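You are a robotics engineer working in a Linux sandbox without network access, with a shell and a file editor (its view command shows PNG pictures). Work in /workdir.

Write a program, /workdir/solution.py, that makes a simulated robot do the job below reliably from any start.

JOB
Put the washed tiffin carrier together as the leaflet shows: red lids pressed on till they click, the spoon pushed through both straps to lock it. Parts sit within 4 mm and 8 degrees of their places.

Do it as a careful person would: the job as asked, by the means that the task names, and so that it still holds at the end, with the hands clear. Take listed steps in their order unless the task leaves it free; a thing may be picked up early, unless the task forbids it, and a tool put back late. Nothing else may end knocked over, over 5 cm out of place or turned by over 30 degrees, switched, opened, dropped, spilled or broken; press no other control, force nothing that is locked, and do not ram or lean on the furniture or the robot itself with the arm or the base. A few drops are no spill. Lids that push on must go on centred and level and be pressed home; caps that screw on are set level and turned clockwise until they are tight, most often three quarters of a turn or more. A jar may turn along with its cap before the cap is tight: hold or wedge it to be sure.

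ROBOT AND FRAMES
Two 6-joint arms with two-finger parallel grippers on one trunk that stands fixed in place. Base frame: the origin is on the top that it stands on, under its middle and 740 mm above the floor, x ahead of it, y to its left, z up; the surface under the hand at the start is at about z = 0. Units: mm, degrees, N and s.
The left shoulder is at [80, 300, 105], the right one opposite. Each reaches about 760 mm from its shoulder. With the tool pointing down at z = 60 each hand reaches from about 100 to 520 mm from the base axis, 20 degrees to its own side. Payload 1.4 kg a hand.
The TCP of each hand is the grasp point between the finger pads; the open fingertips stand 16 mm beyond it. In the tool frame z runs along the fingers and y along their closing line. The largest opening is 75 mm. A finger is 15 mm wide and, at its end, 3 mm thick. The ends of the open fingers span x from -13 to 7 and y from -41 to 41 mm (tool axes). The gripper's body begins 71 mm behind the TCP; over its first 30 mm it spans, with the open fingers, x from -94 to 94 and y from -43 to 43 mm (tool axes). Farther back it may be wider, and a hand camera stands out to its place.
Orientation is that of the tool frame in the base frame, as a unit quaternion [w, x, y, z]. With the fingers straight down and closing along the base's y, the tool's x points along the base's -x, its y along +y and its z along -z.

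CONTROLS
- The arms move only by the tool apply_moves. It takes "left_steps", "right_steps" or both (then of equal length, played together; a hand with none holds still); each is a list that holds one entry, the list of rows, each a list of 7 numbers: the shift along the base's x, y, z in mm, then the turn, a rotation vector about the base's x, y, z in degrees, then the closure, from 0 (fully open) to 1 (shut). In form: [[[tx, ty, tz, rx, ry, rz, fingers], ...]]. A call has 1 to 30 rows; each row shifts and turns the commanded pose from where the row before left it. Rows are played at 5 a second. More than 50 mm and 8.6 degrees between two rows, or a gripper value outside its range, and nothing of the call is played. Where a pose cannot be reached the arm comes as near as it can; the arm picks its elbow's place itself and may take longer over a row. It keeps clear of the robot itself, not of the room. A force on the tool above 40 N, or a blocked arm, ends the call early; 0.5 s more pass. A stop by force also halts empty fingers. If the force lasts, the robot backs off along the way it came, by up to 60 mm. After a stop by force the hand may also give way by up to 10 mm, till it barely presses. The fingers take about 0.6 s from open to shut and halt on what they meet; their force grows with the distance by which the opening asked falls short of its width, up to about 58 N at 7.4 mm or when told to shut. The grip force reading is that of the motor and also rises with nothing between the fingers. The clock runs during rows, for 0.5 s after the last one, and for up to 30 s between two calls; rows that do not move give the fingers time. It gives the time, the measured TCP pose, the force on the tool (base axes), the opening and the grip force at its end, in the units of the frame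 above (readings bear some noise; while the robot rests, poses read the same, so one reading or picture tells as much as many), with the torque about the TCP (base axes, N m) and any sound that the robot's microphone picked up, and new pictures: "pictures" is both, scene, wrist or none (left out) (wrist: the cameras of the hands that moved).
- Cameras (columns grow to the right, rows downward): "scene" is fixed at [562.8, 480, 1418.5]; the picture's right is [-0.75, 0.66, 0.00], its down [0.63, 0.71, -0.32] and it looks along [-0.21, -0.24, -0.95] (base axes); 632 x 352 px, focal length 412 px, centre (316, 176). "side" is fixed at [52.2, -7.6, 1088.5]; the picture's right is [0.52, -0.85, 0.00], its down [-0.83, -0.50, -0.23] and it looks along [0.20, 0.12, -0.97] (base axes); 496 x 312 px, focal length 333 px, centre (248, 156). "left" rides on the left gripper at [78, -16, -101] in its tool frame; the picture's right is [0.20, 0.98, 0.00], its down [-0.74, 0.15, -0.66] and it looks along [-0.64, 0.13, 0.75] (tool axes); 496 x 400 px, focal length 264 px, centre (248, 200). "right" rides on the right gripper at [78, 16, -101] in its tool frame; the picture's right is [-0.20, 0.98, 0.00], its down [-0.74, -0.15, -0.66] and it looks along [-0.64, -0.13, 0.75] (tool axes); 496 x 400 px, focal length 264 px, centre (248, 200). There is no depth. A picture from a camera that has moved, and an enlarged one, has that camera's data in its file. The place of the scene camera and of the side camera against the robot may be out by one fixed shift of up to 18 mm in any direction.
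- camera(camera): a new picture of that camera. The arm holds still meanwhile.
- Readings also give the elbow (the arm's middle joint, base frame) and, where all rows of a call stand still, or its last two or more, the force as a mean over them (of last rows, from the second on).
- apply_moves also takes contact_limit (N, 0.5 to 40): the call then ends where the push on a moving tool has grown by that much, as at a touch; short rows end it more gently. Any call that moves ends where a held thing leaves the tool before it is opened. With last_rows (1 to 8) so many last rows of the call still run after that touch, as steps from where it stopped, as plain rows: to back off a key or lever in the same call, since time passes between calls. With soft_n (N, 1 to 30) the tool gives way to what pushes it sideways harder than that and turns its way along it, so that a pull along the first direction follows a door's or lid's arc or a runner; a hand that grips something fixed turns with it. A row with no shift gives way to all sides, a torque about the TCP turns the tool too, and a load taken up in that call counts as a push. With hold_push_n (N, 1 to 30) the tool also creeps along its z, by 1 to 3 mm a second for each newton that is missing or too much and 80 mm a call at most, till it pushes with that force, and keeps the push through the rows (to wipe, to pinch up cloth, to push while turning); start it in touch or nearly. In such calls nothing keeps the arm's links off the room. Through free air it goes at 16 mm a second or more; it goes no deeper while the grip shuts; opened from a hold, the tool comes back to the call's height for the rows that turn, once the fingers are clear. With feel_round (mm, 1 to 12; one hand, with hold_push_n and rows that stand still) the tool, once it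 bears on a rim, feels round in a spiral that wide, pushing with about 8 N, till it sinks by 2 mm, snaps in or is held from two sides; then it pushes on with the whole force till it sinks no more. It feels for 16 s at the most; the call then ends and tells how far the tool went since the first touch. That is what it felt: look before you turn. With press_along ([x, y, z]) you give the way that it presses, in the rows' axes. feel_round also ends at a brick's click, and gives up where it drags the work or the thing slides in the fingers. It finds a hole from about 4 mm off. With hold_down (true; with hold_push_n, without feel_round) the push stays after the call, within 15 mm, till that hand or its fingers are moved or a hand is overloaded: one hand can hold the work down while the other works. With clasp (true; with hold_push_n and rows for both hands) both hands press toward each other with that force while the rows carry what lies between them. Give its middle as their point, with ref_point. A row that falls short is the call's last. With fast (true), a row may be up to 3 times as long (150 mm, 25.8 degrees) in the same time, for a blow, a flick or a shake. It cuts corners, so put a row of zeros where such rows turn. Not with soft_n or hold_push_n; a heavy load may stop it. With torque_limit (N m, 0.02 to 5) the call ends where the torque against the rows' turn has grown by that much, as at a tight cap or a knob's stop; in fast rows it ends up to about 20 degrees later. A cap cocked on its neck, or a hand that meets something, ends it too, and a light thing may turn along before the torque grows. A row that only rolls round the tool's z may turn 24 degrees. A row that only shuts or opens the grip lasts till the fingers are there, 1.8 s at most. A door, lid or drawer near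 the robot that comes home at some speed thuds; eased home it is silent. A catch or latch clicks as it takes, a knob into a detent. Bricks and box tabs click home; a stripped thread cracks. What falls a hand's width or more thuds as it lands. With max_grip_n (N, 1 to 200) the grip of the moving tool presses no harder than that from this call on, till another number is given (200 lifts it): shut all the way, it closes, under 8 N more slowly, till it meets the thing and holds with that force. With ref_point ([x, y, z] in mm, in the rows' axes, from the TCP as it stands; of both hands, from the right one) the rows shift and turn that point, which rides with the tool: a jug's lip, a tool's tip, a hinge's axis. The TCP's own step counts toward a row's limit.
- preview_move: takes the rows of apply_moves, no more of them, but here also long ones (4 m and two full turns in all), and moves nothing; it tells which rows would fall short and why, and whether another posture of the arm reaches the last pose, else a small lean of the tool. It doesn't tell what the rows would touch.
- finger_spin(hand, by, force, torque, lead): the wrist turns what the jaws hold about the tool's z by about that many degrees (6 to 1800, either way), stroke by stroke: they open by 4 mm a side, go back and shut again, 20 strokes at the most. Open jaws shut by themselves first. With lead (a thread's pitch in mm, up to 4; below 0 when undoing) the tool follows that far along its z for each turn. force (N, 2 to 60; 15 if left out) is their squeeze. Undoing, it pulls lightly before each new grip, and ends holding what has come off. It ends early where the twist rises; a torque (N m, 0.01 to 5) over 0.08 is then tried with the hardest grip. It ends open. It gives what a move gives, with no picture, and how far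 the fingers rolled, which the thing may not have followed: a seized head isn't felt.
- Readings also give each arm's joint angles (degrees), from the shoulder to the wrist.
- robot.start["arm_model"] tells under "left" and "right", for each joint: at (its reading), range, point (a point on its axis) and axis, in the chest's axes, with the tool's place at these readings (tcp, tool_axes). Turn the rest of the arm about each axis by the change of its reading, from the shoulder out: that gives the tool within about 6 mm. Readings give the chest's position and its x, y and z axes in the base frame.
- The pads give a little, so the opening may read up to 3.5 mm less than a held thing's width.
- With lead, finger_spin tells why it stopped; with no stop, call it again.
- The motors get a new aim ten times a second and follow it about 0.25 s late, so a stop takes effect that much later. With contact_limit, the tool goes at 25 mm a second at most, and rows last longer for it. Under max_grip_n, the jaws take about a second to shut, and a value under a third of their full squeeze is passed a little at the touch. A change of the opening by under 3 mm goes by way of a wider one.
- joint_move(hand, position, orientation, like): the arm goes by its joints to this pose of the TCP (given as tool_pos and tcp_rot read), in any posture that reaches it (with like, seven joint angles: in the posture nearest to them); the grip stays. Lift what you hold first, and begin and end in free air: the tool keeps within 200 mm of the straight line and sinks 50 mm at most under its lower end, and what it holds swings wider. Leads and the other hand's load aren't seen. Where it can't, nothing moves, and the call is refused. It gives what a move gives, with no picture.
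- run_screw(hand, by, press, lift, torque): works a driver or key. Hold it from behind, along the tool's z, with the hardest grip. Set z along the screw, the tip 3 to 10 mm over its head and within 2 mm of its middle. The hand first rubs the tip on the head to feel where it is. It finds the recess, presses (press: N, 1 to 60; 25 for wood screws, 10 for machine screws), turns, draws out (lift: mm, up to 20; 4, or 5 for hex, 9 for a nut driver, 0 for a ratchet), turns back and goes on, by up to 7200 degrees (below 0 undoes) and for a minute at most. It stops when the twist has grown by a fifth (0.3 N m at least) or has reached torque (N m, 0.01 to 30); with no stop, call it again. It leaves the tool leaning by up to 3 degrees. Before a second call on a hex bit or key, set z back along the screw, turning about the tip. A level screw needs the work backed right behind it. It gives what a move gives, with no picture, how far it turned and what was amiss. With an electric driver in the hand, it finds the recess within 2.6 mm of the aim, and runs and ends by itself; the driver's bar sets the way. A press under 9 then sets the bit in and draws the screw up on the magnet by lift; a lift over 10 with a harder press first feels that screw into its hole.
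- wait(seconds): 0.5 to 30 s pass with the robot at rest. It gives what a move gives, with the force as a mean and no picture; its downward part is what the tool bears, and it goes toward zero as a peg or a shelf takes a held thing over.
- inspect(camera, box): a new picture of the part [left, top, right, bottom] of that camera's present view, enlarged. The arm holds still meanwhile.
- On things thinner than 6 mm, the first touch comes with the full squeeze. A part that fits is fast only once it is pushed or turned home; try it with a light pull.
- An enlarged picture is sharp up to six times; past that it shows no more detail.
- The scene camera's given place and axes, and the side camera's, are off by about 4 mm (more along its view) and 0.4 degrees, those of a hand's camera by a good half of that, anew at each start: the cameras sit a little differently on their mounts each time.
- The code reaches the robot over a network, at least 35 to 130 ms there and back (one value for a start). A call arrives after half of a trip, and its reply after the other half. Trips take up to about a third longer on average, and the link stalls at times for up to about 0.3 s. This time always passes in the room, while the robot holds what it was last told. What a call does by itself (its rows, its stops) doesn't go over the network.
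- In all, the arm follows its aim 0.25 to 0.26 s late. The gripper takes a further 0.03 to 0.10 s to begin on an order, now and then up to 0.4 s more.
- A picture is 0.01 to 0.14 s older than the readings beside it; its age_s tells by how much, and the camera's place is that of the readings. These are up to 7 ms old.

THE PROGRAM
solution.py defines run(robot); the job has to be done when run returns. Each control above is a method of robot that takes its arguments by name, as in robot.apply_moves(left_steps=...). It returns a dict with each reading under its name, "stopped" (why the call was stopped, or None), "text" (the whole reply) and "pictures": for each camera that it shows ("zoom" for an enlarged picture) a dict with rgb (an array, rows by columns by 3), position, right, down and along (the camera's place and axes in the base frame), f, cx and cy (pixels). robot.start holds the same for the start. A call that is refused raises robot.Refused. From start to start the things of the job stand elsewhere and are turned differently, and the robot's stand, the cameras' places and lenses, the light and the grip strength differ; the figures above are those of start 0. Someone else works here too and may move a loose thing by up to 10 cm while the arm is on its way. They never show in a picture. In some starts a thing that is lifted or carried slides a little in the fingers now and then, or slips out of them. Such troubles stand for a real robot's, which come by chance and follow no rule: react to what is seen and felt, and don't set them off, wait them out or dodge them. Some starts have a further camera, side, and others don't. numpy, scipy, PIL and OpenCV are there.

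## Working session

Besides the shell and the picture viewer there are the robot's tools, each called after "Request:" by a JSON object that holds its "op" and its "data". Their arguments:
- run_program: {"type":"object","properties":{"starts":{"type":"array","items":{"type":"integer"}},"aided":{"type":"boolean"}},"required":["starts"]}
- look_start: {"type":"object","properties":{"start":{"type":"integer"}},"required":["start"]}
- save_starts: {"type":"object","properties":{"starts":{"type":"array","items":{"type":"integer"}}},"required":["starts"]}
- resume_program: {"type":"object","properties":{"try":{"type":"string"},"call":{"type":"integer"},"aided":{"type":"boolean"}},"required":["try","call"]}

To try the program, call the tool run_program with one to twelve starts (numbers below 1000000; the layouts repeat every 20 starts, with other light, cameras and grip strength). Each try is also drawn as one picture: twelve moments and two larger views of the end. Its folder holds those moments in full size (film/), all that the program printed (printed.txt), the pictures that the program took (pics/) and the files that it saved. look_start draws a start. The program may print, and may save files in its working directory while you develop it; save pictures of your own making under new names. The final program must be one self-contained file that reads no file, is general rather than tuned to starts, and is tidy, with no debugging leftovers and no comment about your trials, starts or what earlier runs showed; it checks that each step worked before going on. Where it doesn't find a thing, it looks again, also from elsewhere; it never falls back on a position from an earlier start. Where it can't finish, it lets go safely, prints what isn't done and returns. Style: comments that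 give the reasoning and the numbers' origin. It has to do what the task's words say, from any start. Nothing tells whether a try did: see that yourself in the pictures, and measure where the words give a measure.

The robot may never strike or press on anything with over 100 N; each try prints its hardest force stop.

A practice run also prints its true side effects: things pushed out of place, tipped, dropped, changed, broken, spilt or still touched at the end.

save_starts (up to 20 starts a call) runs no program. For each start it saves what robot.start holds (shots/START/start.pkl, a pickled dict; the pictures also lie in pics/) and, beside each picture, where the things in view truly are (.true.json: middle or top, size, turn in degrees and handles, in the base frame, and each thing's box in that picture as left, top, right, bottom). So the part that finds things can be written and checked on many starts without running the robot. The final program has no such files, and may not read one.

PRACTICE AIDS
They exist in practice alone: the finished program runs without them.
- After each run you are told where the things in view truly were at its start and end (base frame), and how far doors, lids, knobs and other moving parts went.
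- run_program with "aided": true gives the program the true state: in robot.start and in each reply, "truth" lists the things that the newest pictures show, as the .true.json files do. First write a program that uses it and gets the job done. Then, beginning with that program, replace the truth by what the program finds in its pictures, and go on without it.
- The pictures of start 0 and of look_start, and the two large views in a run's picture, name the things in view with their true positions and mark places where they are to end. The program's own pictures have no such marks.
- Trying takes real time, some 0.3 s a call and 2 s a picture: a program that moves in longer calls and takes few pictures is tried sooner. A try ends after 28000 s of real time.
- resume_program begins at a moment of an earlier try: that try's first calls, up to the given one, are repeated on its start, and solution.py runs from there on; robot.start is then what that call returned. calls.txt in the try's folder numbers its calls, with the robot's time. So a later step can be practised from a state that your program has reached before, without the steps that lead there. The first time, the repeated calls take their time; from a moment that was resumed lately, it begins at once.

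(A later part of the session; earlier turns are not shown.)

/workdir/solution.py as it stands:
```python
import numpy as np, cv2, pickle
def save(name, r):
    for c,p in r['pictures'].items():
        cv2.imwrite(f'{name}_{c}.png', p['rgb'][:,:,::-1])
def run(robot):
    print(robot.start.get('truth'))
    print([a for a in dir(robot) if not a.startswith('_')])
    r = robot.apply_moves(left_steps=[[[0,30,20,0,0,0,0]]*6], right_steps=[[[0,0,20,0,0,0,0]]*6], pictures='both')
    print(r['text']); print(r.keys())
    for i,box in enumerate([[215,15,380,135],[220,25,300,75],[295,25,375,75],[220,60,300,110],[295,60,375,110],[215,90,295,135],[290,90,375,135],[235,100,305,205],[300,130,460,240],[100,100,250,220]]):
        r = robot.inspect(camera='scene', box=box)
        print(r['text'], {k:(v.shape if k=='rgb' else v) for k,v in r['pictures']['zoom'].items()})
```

Request:
{"op": "run_program", "data": {"starts": [11], "aided": true}}

```text
start 11: the program ran to its end; ended at 2 s after 11 calls; force stops 0; side effects: none; picture: runs/002_start11/film.png
truly, at the start (base frame, mm): tiffin frame middle [350.0, 150.0, 92.0], turned -90.0 degrees; two-well tin middle [290.0, 330.0, 28.0], turned -50.0 degrees; pickle pot middle [249.0, 142.0, 15.0], turned 167.0 degrees; pickle pot middle [472.0, 118.0, 15.0], turned 68.0 degrees; two-well tin middle [290.0, 490.0, 28.0], turned -50.0 degrees; pickle pot middle [377.0, -125.0, 19.0], turned 94.0 degrees; pickle pot middle [304.0, -267.0, 19.0], turned -162.0 degrees; deep grooved tin middle [450.0, 330.0, 33.0], turned -50.0 degrees; long divider middle [495.0, -180.0, 18.0], turned -90.0 degrees; short divider middle [445.0, -180.0, 18.0], turned -90.0 degrees; flat inner lid middle [468.0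, -25.0, 11.0], turned -90.0 degrees; black-knobbed lid middle [450.0, 490.0, 15.0], turned -90.0 degrees; carrying handle middle [307.0, -385.0, 28.0], turned 168.0 degrees; locking spoon middle [235.0, -90.0, 14.0], turned -90.0 degrees; pickle pot lid middle [134.0, 33.0, 5.0], turned 82.0 degrees; pickle pot lid middle [297.0, -51.0, 9.0], turned 176.0 degrees
truly, at the end (base frame, mm): tiffin frame middle [350.0, 150.0, 92.0], turned -90.0 degrees; two-well tin middle [290.0, 330.0, 28.0], turned -50.0 degrees; pickle pot middle [249.0, 142.0, 15.0], turned 167.0 degrees; pickle pot middle [472.0, 118.0, 15.0], turned 68.0 degrees; two-well tin middle [290.0, 490.0, 28.0], turned -50.0 degrees; pickle pot middle [377.0, -125.0, 19.0], turned 94.0 degrees; pickle pot middle [304.0, -267.0, 19.0], turned -162.0 degrees; deep grooved tin middle [450.0, 330.0, 33.0], turned -50.0 degrees; long divider middle [495.0, -180.0, 18.0], turned -90.0 degrees; short divider middle [445.0, -180.0, 18.0], turned -90.0 degrees; flat inner lid middle [468.0, -25.0, 11.0], turned -90.0 degrees; black-knobbed lid middle [450.0, 490.0, 15.0], turned -90.0 degrees; carrying handle middle [307.0, -385.0, 28.0], turned 168.0 degrees; locking spoon middle [235.0, -90.0, 14.0], turned -90.0 degrees; pickle pot lid middle [134.0, 33.0, 5.0], turned 82.0 degrees; pickle pot lid middle [297.0, -51.0, 9.0], turned 176.0 degrees
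91,  0.039 , -0.8143]), 'f': 1921.9, 'cx': 710.2, 'cy': 1063.0, 'age_s': 0.036, 'rgb': (352, 632, 3)}
7.04 times; it has an f, cx and cy of its own {'position': array([-76.4,   5.6, 619.6]), 'right': array([ 0.0672, -0.9977,  0.    ]), 'down': array([-0.8125, -0.0547, -0.5804]), 'along': array([ 0.5791,  0.039 , -0.8143]), 'f': 1921.9, 'cx': 182.2, 'cy': 1063.0, 'age_s': 0.039, 'rgb': (352, 632, 3)}
7.04 times; it has an f, cx and cy of its own {'position': array([-76.4,   5.6, 619.6]), 'right': array([ 0.0672, -0.9977,  0.    ]), 'down': array([-0.8125, -0.0547, -0.5804]), 'along': array([ 0.5791,  0.039 , -0.8143]), 'f': 1921.9, 'cx': 710.2, 'cy': 816.6, 'age_s': 0.029, 'rgb': (352, 632, 3)}
7.04 times; it has an f, cx and cy of its own {'position': array([-76.4,   5.6, 619.6]), 'right': array([ 0.0672, -0.9977,  0.    ]), 'down': array([-0.8125, -0.0547, -0.5804]), 'along': array([ 0.5791,  0.039 , -0.8143]), 'f': 1921.9, 'cx': 182.2, 'cy': 816.6, 'age_s': 0.033, 'rgb': (352, 632, 3)}
7.82 times; it has an f, cx and cy of its own {'position': array([-76.4,   5.6, 619.6]), 'right': array([ 0.0672, -0.9977,  0.    ]), 'down': array([-0.8125, -0.0547, -0.5804]), 'along': array([ 0.5791,  0.039 , -0.8143]), 'f': 2135.4, 'cx': 793.2, 'cy': 672.7, 'age_s': 0.036, 'rgb': (352, 632, 3)}
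7.44 times; it has an f, cx and cy of its own {'position': array([-76.4,   5.6, 619.6]), 'right': array([ 0.0672, -0.9977,  0.    ]), 'down': array([-0.8125, -0.0547, -0.5804]), 'along': array([ 0.5791,  0.039 , -0.8143]), 'f': 2029.8, 'cx': 193.3, 'cy': 648.1, 'age_s': 0.049, 'rgb': (352, 632, 3)}
3.35 times; it has an f, cx and cy of its own {'position': array([-76.4,   5.6, 619.6]), 'right': array([ 0.0672, -0.9977,  0.    ]), 'down': array([-0.8125, -0.0547, -0.5804]), 'along': array([ 0.5791,  0.039 , -0.8143]), 'f': 915.2, 'cx': 470.2, 'cy': 254.8, 'age_s': 0.019, 'rgb': (352, 632, 3)}
3.20 times; it has an f, cx and cy of its own {'position': array([-76.4,   5.6, 619.6]), 'right': array([ 0.0672, -0.9977,  0.    ]), 'down': array([-0.8125, -0.0547, -0.5804]), 'along': array([ 0.5791,  0.039 , -0.8143]), 'f': 873.6, 'cx': 111.2, 'cy': 147.2, 'age_s': 0.023, 'rgb': (352, 632, 3)}
2.93 times; it has an f, cx and cy of its own {'position': array([-76.4,   5.6, 619.6]), 'right': array([ 0.0672, -0.9977,  0.    ]), 'down': array([-0.8125, -0.0547, -0.5804]), 'along': array([ 0.5791,  0.039 , -0.8143]), 'f': 800.8, 'cx': 729.6, 'cy': 222.9, 'age_s': 0.026, 'rgb': (352, 632, 3)}
```

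```bash
cd /workdir; ls -R runs/002_start11 | head -70; head -c 9000 runs/002_start11/printed.txt; cat runs/002_start11/calls.txt
```

```text
runs/002_start11:
calls.txt
film
film.png
pics
printed.txt
solution.py

runs/002_start11/film:
00_0s.png
01_0s.png
02_0s.png
03_1s.png
04_1s.png
05_1s.png
06_1s.png
07_1s.png
08_1s.png
09_2s.png
10_2s.png
11_2s.png

runs/002_start11/pics:
000_left.json
000_left.png
000_right.json
000_right.png
000_scene.json
000_scene.png
000_side.json
000_side.png
001_left.json
001_left.png
001_right.json
001_right.png
001_scene.json
001_scene.png
002_zoom.json
002_zoom.png
003_zoom.json
003_zoom.png
004_zoom.json
004_zoom.png
005_zoom.json
005_zoom.png
006_zoom.json
006_zoom.png
007_zoom.json
007_zoom.png
008_zoom.json
008_zoom.png
009_zoom.json
009_zoom.png
010_zoom.json
010_zoom.png
011_zoom.json
011_zoom.png
[{'name': 'tiffin frame', 'centre': [350.0, 150.0, 92.0], 'size': [136.0, 121.0, 184.0], 'yaw': -90.0, 'tilt': 0, 'foot_top_z': [0.0, 184.0]}, {'name': 'two-well tin', 'centre': [290.0, 330.0, 28.0], 'size': [146.0, 120.0, 48.0], 'yaw': -50.0, 'tilt': 0, 'foot_top_z': [4.0, 52.0]}, {'name': 'pickle pot', 'centre': [249.0, 142.0, 15.0], 'size': [45.0, 45.0, 30.0], 'yaw': 167.0, 'tilt': 0, 'foot_top_z': [0.0, 30.0]}, {'name': 'pickle pot', 'centre': [472.0, 118.0, 15.0], 'size': [45.0, 45.0, 30.0], 'yaw': 68.0, 'tilt': 0, 'foot_top_z': [0.0, 30.0]}, {'name': 'two-well tin', 'centre': [290.0, 490.0, 28.0], 'size': [146.0, 120.0, 48.0], 'yaw': -50.0, 'tilt': 0, 'foot_top_z': [4.0, 52.0]}, {'name': 'pickle pot', 'centre': [377.0, -125.0, 19.0], 'size': [45.0, 45.0, 30.0], 'yaw': 94.0, 'tilt': 0, 'foot_top_z': [4.0, 34.0]}, {'name': 'pickle pot', 'centre': [304.0, -267.0, 19.0], 'size': [45.0, 45.0, 30.0], 'yaw': -162.0, 'tilt': 0, 'foot_top_z':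 [4.0, 34.0]}, {'name': 'deep grooved tin', 'centre': [450.0, 330.0, 33.0], 'size': [146.0, 120.0, 57.0], 'yaw': -50.0, 'tilt': 0, 'foot_top_z': [4.0, 61.0]}, {'name': 'long divider', 'centre': [495.0, -180.0, 18.0], 'size': [104.0, 3.0, 28.0], 'yaw': -90.0, 'tilt': 0, 'foot_top_z': [4.0, 32.0]}, {'name': 'short divider', 'centre': [445.0, -180.0, 18.0], 'size': [92.0, 3.0, 28.0], 'yaw': -90.0, 'tilt': 0, 'foot_top_z': [4.0, 32.0]}, {'name': 'flat inner lid', 'centre': [468.0, -25.0, 11.0], 'size': [111.0, 111.0, 14.0], 'yaw': -90.0, 'tilt': 0, 'foot_top_z': [4.0, 18.0]}, {'name': 'black-knobbed lid', 'centre': [450.0, 490.0, 15.0], 'size': [121.0, 121.0, 21.0], 'yaw': -90.0, 'tilt': 0, 'foot_top_z': [4.0, 25.0]}, {'name': 'carrying handle', 'centre': [307.0, -385.0, 28.0], 'size': [151.0, 32.0, 56.0], 'yaw': 168.0, 'tilt': 0, 'foot_top_z': [0.0, 56.0]}, {'name': 'locking spoon', 'centre': [235.0, -90.0, 14.0], 'size': [201.0, 27.0, 6.0], 'yaw': -90.0, 'tilt': 0, 'foot_top_z': [11.0, 17.0]}, {'name': 'pickle pot lid', 'centre': [134.0, 33.0, 5.0], 'size': [52.0, 52.0, 10.0], 'yaw': 82.0, 'tilt': 0, 'foot_top_z': [0.0, 11.0]}, {'name': 'pickle pot lid', 'centre': [297.0, -51.0, 9.0], 'size': [52.0, 52.0, 10.0], 'yaw': 176.0, 'tilt': 0, 'foot_top_z': [4.0, 15.0]}]
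['Refused', 'start']
time_s: 1.0
left_tool_pos: [403.2, 356.5, 153.2]
left_tcp_rot: [0.016, -0.014, 1.0, -0.001]
left_contact_force: [-6.1, -0.7, -2.0]
left_wrist_torque: [-0.01, -0.06, 0.05]
left_grip_width: 74.9
left_gripper_force: 0.1
left_joint angles: [-8.7, 26.4, 0.0, 65.1, 86.7, 89.6, -7.0]
left_elbow: [196.0, 321.0, 341.0]
right_tool_pos: [401.5, -297.0, 155.4]
right_tcp_rot: [0.01, 0.004, 1.0, 0.003]
right_contact_force: [-4.6, 0.0, -2.2]
right_wrist_torque: [0.01, -0.05, 0.01]
right_grip_width: 74.9
right_gripper_force: 0.1
right_joint angles: [0.2, 25.6, 0.0, 66.0, 87.3, 89.6, 0.8]
right_elbow: [193.9, -299.0, 343.0]
right hand out of reach, approached as far as the arm can: row 2 (row 2: joint 4 at its end (1 is at the shoulder); short by 15.0 mm and 0.0 degrees)
left joints allow a turn about the tool's z of: [110.0, 0.0]
right joints allow a turn about the tool's z of: [120.0, -120.0]
chest position: [0.0, -0.1, 105.0]
chest axes: [[1.0, 0.0, 0.0], [0.0, 1.0, 0.0], [0.0, 0.0, 1.0]]
head pan, tilt: [3.9, 54.5]
dict_keys(['stopped', 'text', 'time_s', 'left_tool_pos', 'left_tcp_rot', 'left_contact_force', 'left_wrist_torque', 'left_grip_width', 'left_gripper_force', 'left_joint angles', 'left_elbow', 'right_tool_pos', 'right_tcp_rot', 'right_contact_force', 'right_wrist_torque', 'right_grip_width', 'right_gripper_force', 'right_joint angles', 'right_elbow', 'right hand out of reach, approached as far as the arm can', "left joints allow a turn about the tool's z of", "right joints allow a turn about the tool's z of", 'chest position', 'chest axes', 'head pan, tilt', 'truth', 'pictures'])
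2.93 times; it has an f, cx and cy of its own {'position': array([-76.4,   5.6, 619.6]), 'right': array([ 0.0672, -0.9977,  0.    ]), 'down': array([-0.8125, -0.0547, -0.5804]), 'along': array([ 0.5791,  0.039 , -0.8143]), 'f': 800.8, 'cx': 370.3, 'cy': 472.3, 'age_s': 0.023, 'rgb': (352, 632, 3)}
7.04 times; it has an f, cx and cy of its own {'position': array([-76.4,   5.6, 619.6]), 'right': array([ 0.0672, -0.9977,  0.    ]), 'down': array([-0.8125, -0.0547, -0.5804]), 'along': array([ 0.5791,  0.039 , -0.8143]), 'f': 1921.9, 'cx': 710.2, 'cy': 1063.0, 'age_s': 0.036, 'rgb': (352, 632, 3)}
7.04 times; it has an f, cx and cy of its own {'position': array([-76.4,   5.6, 619.6]), 'right': array([ 0.0672, -0.9977,  0.    ]), 'down': array([-0.8125, -0.0547, -0.5804]), 'along': array([ 0.5791,  0.039 , -0.8143]), 'f': 1921.9, 'cx': 182.2, 'cy': 1063.0, 'age_s': 0.039, 'rgb': (352, 632, 3)}
7.04 times; it has an f, cx and cy of its own {'position': array([-76.4,   5.6, 619.6]), 'right': array([ 0.0672, -0.9977,  0.    ]), 'down': array([-0.8125, -0.0547, -0.5804]), 'along': array([ 0.5791,  0.039 , -0.8143]), 'f': 1921.9, 'cx': 710.2, 'cy': 816.6, 'age_s': 0.029, 'rgb': (352, 632, 3)}
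7.04 times; it has an f, cx and cy of its own {'position': array([-76.4,   5.6, 619.6]), 'right': array([ 0.0672, -0.9977,  0.    ]), 'down': array([-0.8125, -0.0547, -0.5804]), 'along': array([ 0.5791,  0.039 , -0.8143]), 'f': 1921.9, 'cx': 182.2, 'cy': 816.6, 'age_s': 0.033, 'rgb': (352, 632, 3)}
7.82 times; it has an f, cx and cy of its own {'position': array([-76.4,   5.6, 619.6]), 'right': array([ 0.0672, -0.9977,  0.    ]), 'down': array([-0.8125, -0.0547, -0.5804]), 'along': array([ 0.5791,  0.039 , -0.8143]), 'f': 2135.4, 'cx': 793.2, 'cy': 672.7, 'age_s': 0.036, 'rgb': (352, 632, 3)}
7.44 times; it has an f, cx and cy of its own {'position': array([-76.4,   5.6, 619.6]), 'right': array([ 0.0672, -0.9977,  0.    ]), 'down': array([-0.8125, -0.0547, -0.5804]), 'along': array([ 0.5791,  0.039 , -0.8143]), 'f': 2029.8, 'cx': 193.3, 'cy': 648.1, 'age_s': 0.049, 'rgb': (352, 632, 3)}
3.35 times; it has an f, cx and cy of its own {'position': array([-76.4,   5.6, 619.6]), 'right': array([ 0.0672, -0.9977,  0.    ]), 'down': array([-0.8125, -0.0547, -0.5804]), 'along': array([ 0.5791,  0.039 , -0.8143]), 'f': 915.2, 'cx': 470.2, 'cy': 254.8, 'age_s': 0.019, 'rgb': (352, 632, 3)}
3.20 times; it has an f, cx and cy of its own {'position': array([-76.4,   5.6, 619.6]), 'right': array([ 0.0672, -0.9977,  0.    ]), 'down': array([-0.8125, -0.0547, -0.5804]), 'along': array([ 0.5791,  0.039 , -0.8143]), 'f': 873.6, 'cx': 111.2, 'cy': 147.2, 'age_s': 0.023, 'rgb': (352, 632, 3)}
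2.93 times; it has an f, cx and cy of its own {'position': array([-76.4,   5.6, 619.6]), 'right': array([ 0.0672, -0.9977,  0.    ]), 'down': array([-0.8125, -0.0547, -0.5804]), 'along': array([ 0.5791,  0.039 , -0.8143]), 'f': 800.8, 'cx': 729.6, 'cy': 222.9, 'age_s': 0.026, 'rgb': (352, 632, 3)}
1 1.0 s apply_moves
2 1.1 s inspect
3 1.1 s inspect
4 1.2 s inspect
5 1.3 s inspect
6 1.4 s inspect
7 1.4 s inspect
8 1.5 s inspect
9 1.6 s inspect
10 1.6 s inspect
11 1.7 s inspect
```

```bash
cd /workdir; cat > mont.py <<'EOF'
import sys,cv2,numpy as np
def mont(out,files,cols=2,scale=1.0,label=True):
    ims=[cv2.imread(f) if isinstance(f,str) else f for f in files]
    ims=[cv2.resize(i,None,fx=scale,fy=scale,interpolation=cv2.INTER_CUBIC if scale>1 else cv2.INTER_AREA) for i in ims]
    h=max(i.shape[0] for i in ims); w=max(i.shape[1] for i in ims)
    rows=(len(ims)+cols-1)//cols
    o=np.zeros((rows*h,cols*w,3),np.uint8)
    for k,i in enumerate(ims):
        if label and isinstance(files[k],str): cv2.putText(i,files[k].split('/')[-1][:-4],(3,12),0,0.4,(0,255,255),1)
        o[k//cols*h:k//cols*h+i.shape[0],k%cols*w:k%cols*w+i.shape[1]]=i
    cv2.imwrite(out,o)
if __name__=='__main__':
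    mont(sys.argv[1],sys.argv[4:],int(sys.argv[2]),float(sys.argv[3]))
EOF
P=runs/002_start11/pics; python3 mont.py tmp/a.png 2 1.2 $P/00[3-8]_zoom.png; python3 mont.py tmp/b.png 2 1.2 $P/002_zoom.png $P/009_zoom.png $P/01[01]_zoom.png
```

```text
(no output)
```

View /workdir/tmp/a.png

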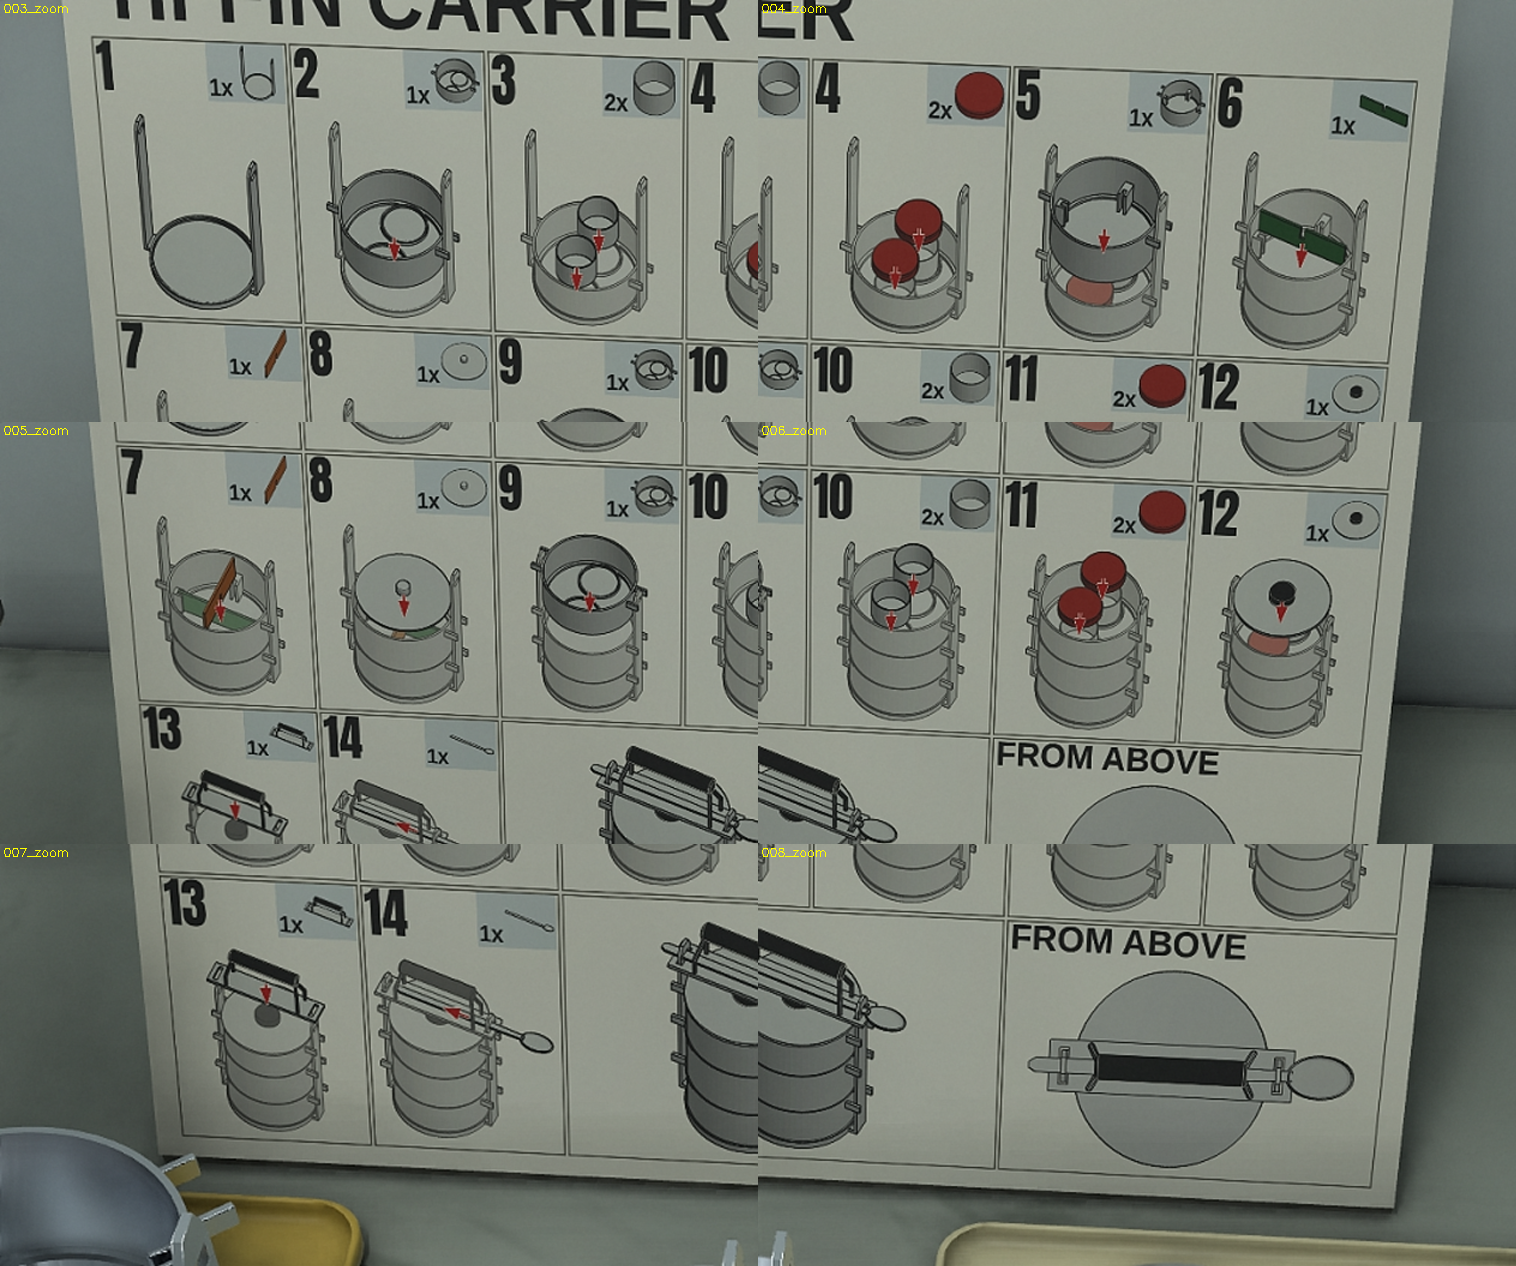

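View /workdir/tmp/b.png

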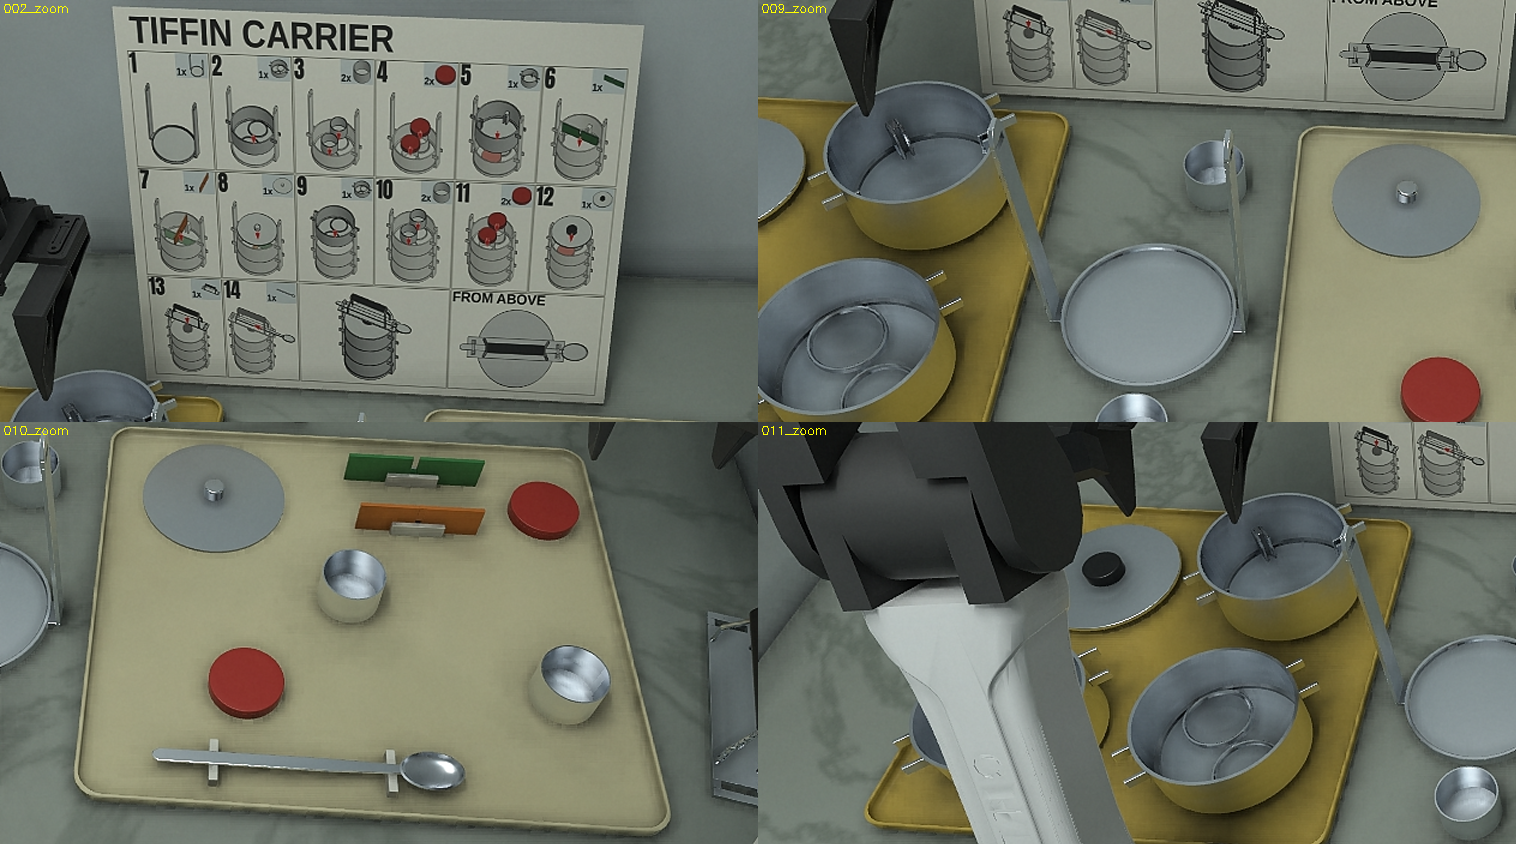

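```bash
cd /workdir
cat > kin.py <<'EOF'
import numpy as np
from scipy.spatial.transform import Rotation as Rot
def rot(v): return Rot.from_rotvec(np.radians(v)).as_matrix()
def rotvec(R): return np.degrees(Rot.from_matrix(R).as_rotvec())
def from_quat(q): return Rot.from_quat([q[1],q[2],q[3],q[0]]).as_matrix()
def to_quat(R):
    q=Rot.from_matrix(R).as_quat(); return [float(q[3]),float(q[0]),float(q[1]),float(q[2])]
DOWN=np.diag([-1.,1,-1])
def tool_R(yaw,tilt):
    # yaw of the direction camera->fingers; tilt>0 fingers point forward (camera goes down)
    return rot([0,0,yaw])@rot([0,-tilt,0])@DOWN
SIDE={'left':1,'right':-1}
L1,L2,L3=264.0,252.2,74.0
FA=13.76
def ik(hand,p,R):
    s=SIDE[hand]
    W=np.asarray(p)-44.1*R[:,0]-166.3*R[:,2]
    d=W-[60,300*s,105]
    a=np.arctan2(d[1],d[0]); u=np.array([np.cos(a),np.sin(a),0]); v=np.array([-u[1],u[0],0])
    z=R[:,2]; lat=np.arcsin(np.clip(z@v,-1,1)); pit=np.arctan2(z@u,z[2])%(2*np.pi)
    link=np.sin(pit)*u+np.array([0,0,np.cos(pit)])
    r=d@u-20-L3*np.sin(pit); h=d[2]-L3*np.cos(pit)
    D=np.hypot(r,h); c=(D*D-L1*L1-L2*L2)/(2*L1*L2)
    if abs(c)>1: return None
    e=np.arccos(c); q2=np.arctan2(r,h)-np.arctan2(L2*np.sin(e),L1+L2*np.cos(e))
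    q3=e+np.radians(FA); q4=pit-q2-q3
    x0=np.cross(v,link); y0=np.cross(z,x0)
    roll=np.arctan2(R[:,0]@y0,R[:,0]@x0)
    q=np.degrees([-s*a,q2,q3,q4,np.pi/2+s*lat,-s*roll])
    return q
LO=np.array([-148,-88,2+FA,-88,2,-118]);HI=np.array([173,118,175,88,178,118])
def margin(q): return -99 if q is None else min((q-LO).min(),(HI-q).min())
if __name__=='__main__':
    print(ik('left',[403.2,356.5,153.2],from_quat([0.016,-0.014,1.0,-0.001])),[-8.7,26.4,65.1,86.7,89.6,-7.0])
    print(ik('right',[401.5,-297,155.4],from_quat([0.01,0.004,1.0,0.003])),[0.2,25.6,66.0,87.3,89.6,0.8])
    print(ik('left',[397,296.7,131.2],from_quat([-0.002,-0.004,1,-0.004])),[0.3,24.9,72.7,82.6,89.6,0.7])
    for t in (-20,0,10,20,30,45,60,75,90):
        print(t,[(r,max([z for z in range(0,600,5) if margin(ik('right',[60+r,-300,z],tool_R(0,t)))>1],default=None)) for r in range(150,751,50)])
EOF
python3 kin.py
```

```text
[-8.63390414 26.42884358 65.11198948 86.65872538 89.63676543 -7.02401955] [-8.7, 26.4, 65.1, 86.7, 89.6, -7.0]
[ 0.24884441 25.66390138 65.83166491 87.35572778 89.66583491  0.71055812] [0.2, 25.6, 66.0, 87.3, 89.6, 0.8]
[ 0.24237002 24.93351702 72.69892422 82.59296329 89.53977104  0.69982852] [0.3, 24.9, 72.7, 82.6, 89.6, 0.7]
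-20 [(150, 115), (200, 110), (250, 95), (300, 65), (350, 20), (400, None), (450, None), (500, None), (550, None), (600, None), (650, None), (700, None), (750, None)]
0 [(150, 165), (200, 170), (250, 170), (300, 160), (350, 140), (400, 105), (450, 45), (500, None), (550, None), (600, None), (650, None), (700, None), (750, None)]
10 [(150, 190), (200, 205), (250, 210), (300, 210), (350, 195), (400, 170), (450, 125), (500, 45), (550, None), (600, None), (650, None), (700, None), (750, None)]
20 [(150, 220), (200, 245), (250, 255), (300, 255), (350, 245), (400, 225), (450, 190), (500, 130), (550, 25), (600, None), (650, None), (700, None), (750, None)]
30 [(150, 260), (200, 285), (250, 295), (300, 300), (350, 295), (400, 280), (450, 250), (500, 200), (550, 130), (600, 5), (650, None), (700, None), (750, None)]
45 [(150, 325), (200, 355), (250, 370), (300, 375), (350, 370), (400, 355), (450, 325), (500, 290), (550, 240), (600, 170), (650, 60), (700, None), (750, None)]
60 [(150, 405), (200, 430), (250, 445), (300, 445), (350, 440), (400, 420), (450, 400), (500, 370), (550, 330), (600, 275), (650, 205), (700, 95), (750, None)]
75 [(150, 490), (200, 505), (250, 515), (300, 510), (350, 500), (400, 490), (450, 470), (500, 445), (550, 410), (600, 370), (650, 310), (700, 235), (750, 80)]
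90 [(150, None), (200, 570), (250, 575), (300, 575), (350, 565), (400, 555), (450, 540), (500, 515), (550, 485), (600, 445), (650, 395), (700, 330), (750, 220)]
```

```bash
cd /workdir; cat > explib.py <<'EOF'
import pickle, cv2, time
class Ex:
    def __init__(s,robot):
        s.r=robot; s.last=robot.start; s.log=[]; s.n=0
        s.cmd={h:(np.array(s.last[h+'_tool_pos']),from_quat(s.last[h+'_tcp_rot'])) for h in SIDE}
        s.grip={h:0.0 for h in SIDE}
    def call(s,name,**k):
        r=getattr(s.r,name)(**k); s.n+=1
        if 'left_tool_pos' in r: s.last=r
        s.log.append((s.n,name,k,{a:b for a,b in r.items() if a!='pictures'},{h:s.cmd[h] for h in SIDE}))
        return r
    def pose(s,h): return np.array(s.last[h+'_tool_pos']),from_quat(s.last[h+'_tcp_rot'])
    def go(s,h,p,R=None,grip=None,step=30,still=0,**k):
        p0,R0=s.cmd[h]; p=np.array(p,float); R=R0 if R is None else R
        if grip is not None: s.grip[h]=grip
        w=rotvec(R@R0.T); n=max(1,int(np.ceil(max(np.linalg.norm(p-p0)/step,np.linalg.norm(w)/7))))
        rows=[[*((p-p0)/n).tolist(),*(w/n).tolist(),s.grip[h]]]*n+[[0]*6+[s.grip[h]]]*still
        s.cmd[h]=(p,R)
        while rows:
            r=s.call('apply_moves',**{h+'_steps':[rows[:30]]},**k); rows=rows[30:]
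        a,A=s.pose(h); q=ik(h,a,A)
        print(s.n,h,'cmd',p.round(1),'err',(a-p).round(1),rotvec(A@R.T).round(1),'F',r[h+'_contact_force'],'q',r[h+'_joint angles'],'ik',None if q is None else q.round(1)[4:],r['stopped'],[x for x in r if 'reach' in x])
        return r
    def snap(s,cam,box=None):
        r=s.call('camera',camera=cam) if box is None else s.call('inspect',camera=cam,box=[int(x) for x in box])
        return list(r['pictures'].values())[0]
    def zoom_at(s,cam,P,size):
        c=s.r.start['pictures'][cam]
        if cam in SIDE:
            p,R=s.pose(cam); p0,R0=np.array(s.r.start[cam+'_tool_pos']),from_quat(s.r.start[cam+'_tcp_rot'])
            T=R@R0.T; c=dict(c,position=p+T@(c['position']-p0),right=T@c['right'],down=T@c['down'],along=T@c['along'])
        d=np.array(P)-c['position']; z=d@c['along']
        u=c['cx']+c['f']*(d@c['right'])/z; v=c['cy']+c['f']*(d@c['down'])/z; h=c['f']*size/z/2
        H,W=c['rgb'].shape[:2]
        return s.snap(cam,[max(0,u-h),max(0,v-h),min(W,u+h),min(H,v+h)])
    def save(s): pickle.dump(s.log,open('log.pkl','wb'))
EOF
cat > e1.py <<'EOF'
def run(robot):
    e=Ex(robot)
    try:
        t=time.time()
        e.go('left',[400,380,170],tool_R(0,15))
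        e.go('right',[330,-330,140],tool_R(0,0))
        for cam in('scene','side'):
            e.snap(cam)
            e.zoom_at(cam,[350,150,92],260)
        e.zoom_at('scene',[235,-90,14],230)
        e.zoom_at('scene',[470,-180,14],130)
        # tins
        e.go('left',[330,330,110],tool_R(0,0)); e.snap('left'); e.zoom_at('left',[290,330,30],170)
        e.go('left',[260,330,130],tool_R(0,0)); e.snap('left'); e.zoom_at('left',[290,330,30],170)
        e.go('left',[410,330,110],tool_R(0,0)); e.snap('left'); e.zoom_at('left',[450,330,30],170)
        e.go('left',[400,400,130],tool_R(-60,0)); e.snap('left'); e.zoom_at('left',[450,330,30],170)
        e.go('left',[410,470,100],tool_R(20,0)); e.snap('left'); e.zoom_at('left',[450,490,15],150)
        # frame
        e.go('left',[340,330,240],tool_R(-20,30))
        e.go('left',[350,270,200],tool_R(-70,30)); e.snap('left'); e.zoom_at('left',[350,215,170],60);e.zoom_at('left',[350,85,170],60)
        # right hand
        e.go('right',[320,-287,110],tool_R(0,0)); e.snap('right'); e.zoom_at('right',[340,-287,20],170)
        e.go('right',[340,-330,110],tool_R(80,0)); e.snap('right'); e.zoom_at('right',[340,-287,20],170)
        e.go('right',[420,-180,80],tool_R(10,0)); e.snap('right'); e.zoom_at('right',[470,-180,20],130)
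        e.go('right',[420,-50,80],tool_R(30,10)); e.snap('right'); e.zoom_at('right',[468,-25,10],130)
        e.go('right',[230,-90,100],tool_R(10,0)); e.snap('right'); e.zoom_at('right',[235,-150,14],110);e.zoom_at('right',[235,-30,14],110)
        print(time.time()-t)
    finally: e.save()
EOF
cat kin.py | sed '/^if __name__/,$d' > k0.py; cat k0.py explib.py e1.py > solution.py
```

```text
(no output)
```

Request:
{"op": "run_program", "data": {"starts": [10]}}

```text
start 10: the program ran to its end; ended at 32 s after 44 calls; force stops 0; side effects: none; picture: runs/003_start10/film.png
truly, at the start (base frame, mm): tiffin frame middle [350.0, 150.0, 92.0], turned -90.0 degrees; two-well tin middle [290.0, 330.0, 28.0], turned -50.0 degrees; pickle pot middle [366.0, -134.0, 19.0], turned -12.0 degrees; pickle pot middle [204.0, 133.0, 15.0], turned -44.0 degrees; two-well tin middle [290.0, 490.0, 28.0], turned -50.0 degrees; pickle pot middle [62.0, -159.0, 15.0], turned 35.0 degrees; pickle pot middle [295.0, -219.0, 19.0], turned -90.0 degrees; deep grooved tin middle [450.0, 330.0, 33.0], turned -50.0 degrees; long divider middle [495.0, -180.0, 18.0], turned -90.0 degrees; short divider middle [445.0, -180.0, 18.0], turned -90.0 degrees; flat inner lid middle [468.0, -25.0, 11.0], turned -90.0 degrees; black-knobbed lid middle [450.0, 490.0, 15.0], turned -90.0 degrees; carrying handle middle [340.0, -287.0, 32.0], turned 0.0 degrees; locking spoon middle [235.0, -90.0, 14.0], turned -90.0 degrees; pickle pot lid middle [648.0, -118.0, 5.0], turned -14.0 degrees; pickle pot lid middle [314.0, -6.0, 9.0], turned -163.0 degrees
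truly, at the end (base frame, mm): tiffin frame middle [350.0, 150.0, 92.0], turned -90.0 degrees; two-well tin middle [290.0, 330.0, 28.0], turned -50.0 degrees; pickle pot middle [366.0, -134.0, 19.0], turned -12.0 degrees; pickle pot middle [204.0, 133.0, 15.0], turned -44.0 degrees; two-well tin middle [290.0, 490.0, 28.0], turned -50.0 degrees; pickle pot middle [62.0, -159.0, 15.0], turned 35.0 degrees; pickle pot middle [295.0, -219.0, 19.0], turned -90.0 degrees; deep grooved tin middle [450.0, 330.0, 33.0], turned -50.0 degrees; long divider middle [495.0, -180.0, 18.0], turned -90.0 degrees; short divider middle [445.0, -180.0, 18.0], turned -90.0 degrees; flat inner lid middle [468.0, -25.0, 11.0], turned -90.0 degrees; black-knobbed lid middle [450.0, 490.0, 15.0], turned -90.0 degrees; carrying handle middle [340.0, -287.0, 32.0], turned 0.0 degrees; locking spoon middle [235.0, -90.0, 14.0], turned -90.0 degrees; pickle pot lid middle [648.0, -118.0, 5.0], turned -14.0 degrees; pickle pot lid middle [314.0, -6.0, 9.0], turned -163.0 degrees
1 left cmd [400. 380. 170.] err [-3.  -0.5 -2.1] [0.3 1.2 1. ] F [1.7, 0.4, 0.1] q [-13.1, 14.2, 0.0, 77.9, 74.3, 87.5, -11.8] ik [ 87.5 -11.8] None []
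2 right cmd [ 330. -330.  140.] err [-3.3  2.4  0.3] [ 0.3  0.6 -1. ] F [3.1, 1.1, 1.6] q [-5.4, 9.3, 0.0, 91.2, 80.1, 89.8, -4.4] ik [89.7 -4.3] None []
9 left cmd [330. 330. 110.] err [-2.2  1.7 -0.7] [-0.7  0.5 -0.7] F [5.3, 0.6, 0.9] q [-6.1, 9.6, 0.0, 97.8, 73.1, 89.3, -6.7] ik [89.4 -6.7] None []
12 left cmd [260. 330. 130.] err [ 0.5  0.  -0.5] [-0.3 -0.3  0.3] F [2.3, -1.6, 1.9] q [-7.3, -5.8, 0.0, 109.1, 76.5, 89.6, -7.0] ik [89.6 -7. ] None []
15 left cmd [410. 330. 110.] err [2.7 0.7 0.6] [-0.5 -1.  -0.5] F [-5.2, 0.4, -1.9] q [-4.6, 27.5, 0.0, 73.4, 78.1, 89.5, -5.0] ik [89.5 -5.1] None []
18 left cmd [400. 400. 130.] err [ 1.4 -2.  -1.1] [-0.2 -0.1  1.7] F [6.5, 0.4, 0.3] q [-9.5, 21.7, 0.0, 77.7, 80.5, 89.8, -67.8] ik [ 89.8 -67.8] None []
21 left cmd [410. 470. 100.] err [0.3 0.6 0.6] [ 0.  -0.2 -1.5] F [-7.0, -3.7, -3.0] q [-25.2, 37.8, 0.0, 59.7, 82.3, 90.0, -6.7] ik [89.9 -6.7] None []
24 left cmd [340. 330. 240.] err [0.8 1.7 1.6] [0.2 0.1 1.2] F [2.8, 0.8, 2.9] q [-10.8, -8.3, 0.0, 86.8, 75.0, 76.0, -26.3] ik [ 75.9 -26.3] None []
25 left cmd [350. 270. 200.] err [-0.8  2.5  0.2] [0.5 0.2 1.5] F [-3.6, -0.2, -3.2] q [-2.7, -0.5, 0.0, 88.0, 82.1, 62.2, -68.7] ik [ 62.3 -68.6] None []
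29 right cmd [ 320. -287.  110.] err [-5.5 -0.2 -0.3] [0.2 1.1 1.1] F [3.9, 0.1, 1.4] q [2.5, 6.9, 0.0, 100.9, 73.3, 89.8, 1.4] ik [89.7  1.3] None []
32 right cmd [ 340. -330.  110.] err [-2.   1.2 -0.3] [ 0.1  0.4 -1.9] F [4.2, 0.7, 0.9] q [2.7, 3.8, 0.0, 104.2, 72.4, 89.9, -75.4] ik [ 89.9 -75.3] None []
35 right cmd [ 420. -180.   80.] err [3.2 0.1 1.1] [ 0.3 -0.8  2.1] F [-6.4, -2.4, -2.7] q [17.6, 34.8, 0.0, 68.9, 75.5, 89.9, 5.6] ik [89.9  5.6] None []
38 right cmd [420. -50.  80.] err [-1.1 -0.7  1.9] [ 0.2  0.5 -0.8] F [-5.7, -2.8, -1.1] q [34.4, 39.5, 0.0, 60.2, 70.5, 90.4, 5.1] ik [90.5  5.2] None []
41 right cmd [230. -90. 100.] err [ 4.3  1.6 -0.8] [-0.3 -0.4  1.7] F [2.9, 2.3, 1.0] q [45.7, 8.4, 0.0, 101.4, 70.2, 90.5, 34.0] ik [90.5 34. ] None []
61.45442819595337
```

```bash
cd /workdir; ls runs/*/ ; cat runs/003*/printed.txt; ls runs/003*/pics/*.png | xargs -n1 basename | tr '\n' ' '
```

```text
runs/002_start11/:
calls.txt
film
film.png
pics
printed.txt
solution.py

runs/003_start10/:
calls.txt
film
film.png
log.pkl
pics
printed.txt
solution.py
1 left cmd [400. 380. 170.] err [-3.  -0.5 -2.1] [0.3 1.2 1. ] F [1.7, 0.4, 0.1] q [-13.1, 14.2, 0.0, 77.9, 74.3, 87.5, -11.8] ik [ 87.5 -11.8] None []
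2 right cmd [ 330. -330.  140.] err [-3.3  2.4  0.3] [ 0.3  0.6 -1. ] F [3.1, 1.1, 1.6] q [-5.4, 9.3, 0.0, 91.2, 80.1, 89.8, -4.4] ik [89.7 -4.3] None []
9 left cmd [330. 330. 110.] err [-2.2  1.7 -0.7] [-0.7  0.5 -0.7] F [5.3, 0.6, 0.9] q [-6.1, 9.6, 0.0, 97.8, 73.1, 89.3, -6.7] ik [89.4 -6.7] None []
12 left cmd [260. 330. 130.] err [ 0.5  0.  -0.5] [-0.3 -0.3  0.3] F [2.3, -1.6, 1.9] q [-7.3, -5.8, 0.0, 109.1, 76.5, 89.6, -7.0] ik [89.6 -7. ] None []
15 left cmd [410. 330. 110.] err [2.7 0.7 0.6] [-0.5 -1.  -0.5] F [-5.2, 0.4, -1.9] q [-4.6, 27.5, 0.0, 73.4, 78.1, 89.5, -5.0] ik [89.5 -5.1] None []
18 left cmd [400. 400. 130.] err [ 1.4 -2.  -1.1] [-0.2 -0.1  1.7] F [6.5, 0.4, 0.3] q [-9.5, 21.7, 0.0, 77.7, 80.5, 89.8, -67.8] ik [ 89.8 -67.8] None []
21 left cmd [410. 470. 100.] err [0.3 0.6 0.6] [ 0.  -0.2 -1.5] F [-7.0, -3.7, -3.0] q [-25.2, 37.8, 0.0, 59.7, 82.3, 90.0, -6.7] ik [89.9 -6.7] None []
24 left cmd [340. 330. 240.] err [0.8 1.7 1.6] [0.2 0.1 1.2] F [2.8, 0.8, 2.9] q [-10.8, -8.3, 0.0, 86.8, 75.0, 76.0, -26.3] ik [ 75.9 -26.3] None []
25 left cmd [350. 270. 200.] err [-0.8  2.5  0.2] [0.5 0.2 1.5] F [-3.6, -0.2, -3.2] q [-2.7, -0.5, 0.0, 88.0, 82.1, 62.2, -68.7] ik [ 62.3 -68.6] None []
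29 right cmd [ 320. -287.  110.] err [-5.5 -0.2 -0.3] [0.2 1.1 1.1] F [3.9, 0.1, 1.4] q [2.5, 6.9, 0.0, 100.9, 73.3, 89.8, 1.4] ik [89.7  1.3] None []
32 right cmd [ 340. -330.  110.] err [-2.   1.2 -0.3] [ 0.1  0.4 -1.9] F [4.2, 0.7, 0.9] q [2.7, 3.8, 0.0, 104.2, 72.4, 89.9, -75.4] ik [ 89.9 -75.3] None []
35 right cmd [ 420. -180.   80.] err [3.2 0.1 1.1] [ 0.3 -0.8  2.1] F [-6.4, -2.4, -2.7] q [17.6, 34.8, 0.0, 68.9, 75.5, 89.9, 5.6] ik [89.9  5.6] None []
38 right cmd [420. -50.  80.] err [-1.1 -0.7  1.9] [ 0.2  0.5 -0.8] F [-5.7, -2.8, -1.1] q [34.4, 39.5, 0.0, 60.2, 70.5, 90.4, 5.1] ik [90.5  5.2] None []
41 right cmd [230. -90. 100.] err [ 4.3  1.6 -0.8] [-0.3 -0.4  1.7] F [2.9, 2.3, 1.0] q [45.7, 8.4, 0.0, 101.4, 70.2, 90.5, 34.0] ik [90.5 34. ] None []
61.45442819595337
000_left.png 000_right.png 000_scene.png 000_side.png 003_scene.png 004_zoom.png 005_side.png 006_zoom.png 007_zoom.png 008_zoom.png 010_left.png 011_zoom.png 013_left.png 014_zoom.png 017_left.png 018_zoom.png 020_left.png 021_zoom.png 024_left.png 025_zoom.png 028_left.png 029_zoom.png 031_zoom.png 033_right.png 034_zoom.png 036_right.png 037_zoom.png 040_right.png 041_zoom.png 043_right.png 044_zoom.png 046_right.png 047_zoom.png 048_zoom.png 
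```

```bash
cd /workdir; P=runs/003_start10/pics; python3 mont.py tmp/a.png 3 1.0 $P/010_left.png $P/011_zoom.png $P/014_zoom.png $P/017_left.png $P/018_zoom.png $P/021_zoom.png $P/025_zoom.png $P/028_left.png $P/029_zoom.png ;  python3 mont.py tmp/b.png 3 1.0 $P/031_zoom.png $P/034_zoom.png $P/036_right.png $P/037_zoom.png $P/041_zoom.png $P/044_zoom.png $P/046_right.png $P/047_zoom.png $P/048_zoom.png; python3 mont.py tmp/c.png 2 1.0 $P/00[3-8]*.png
```

```text
(no output)
```

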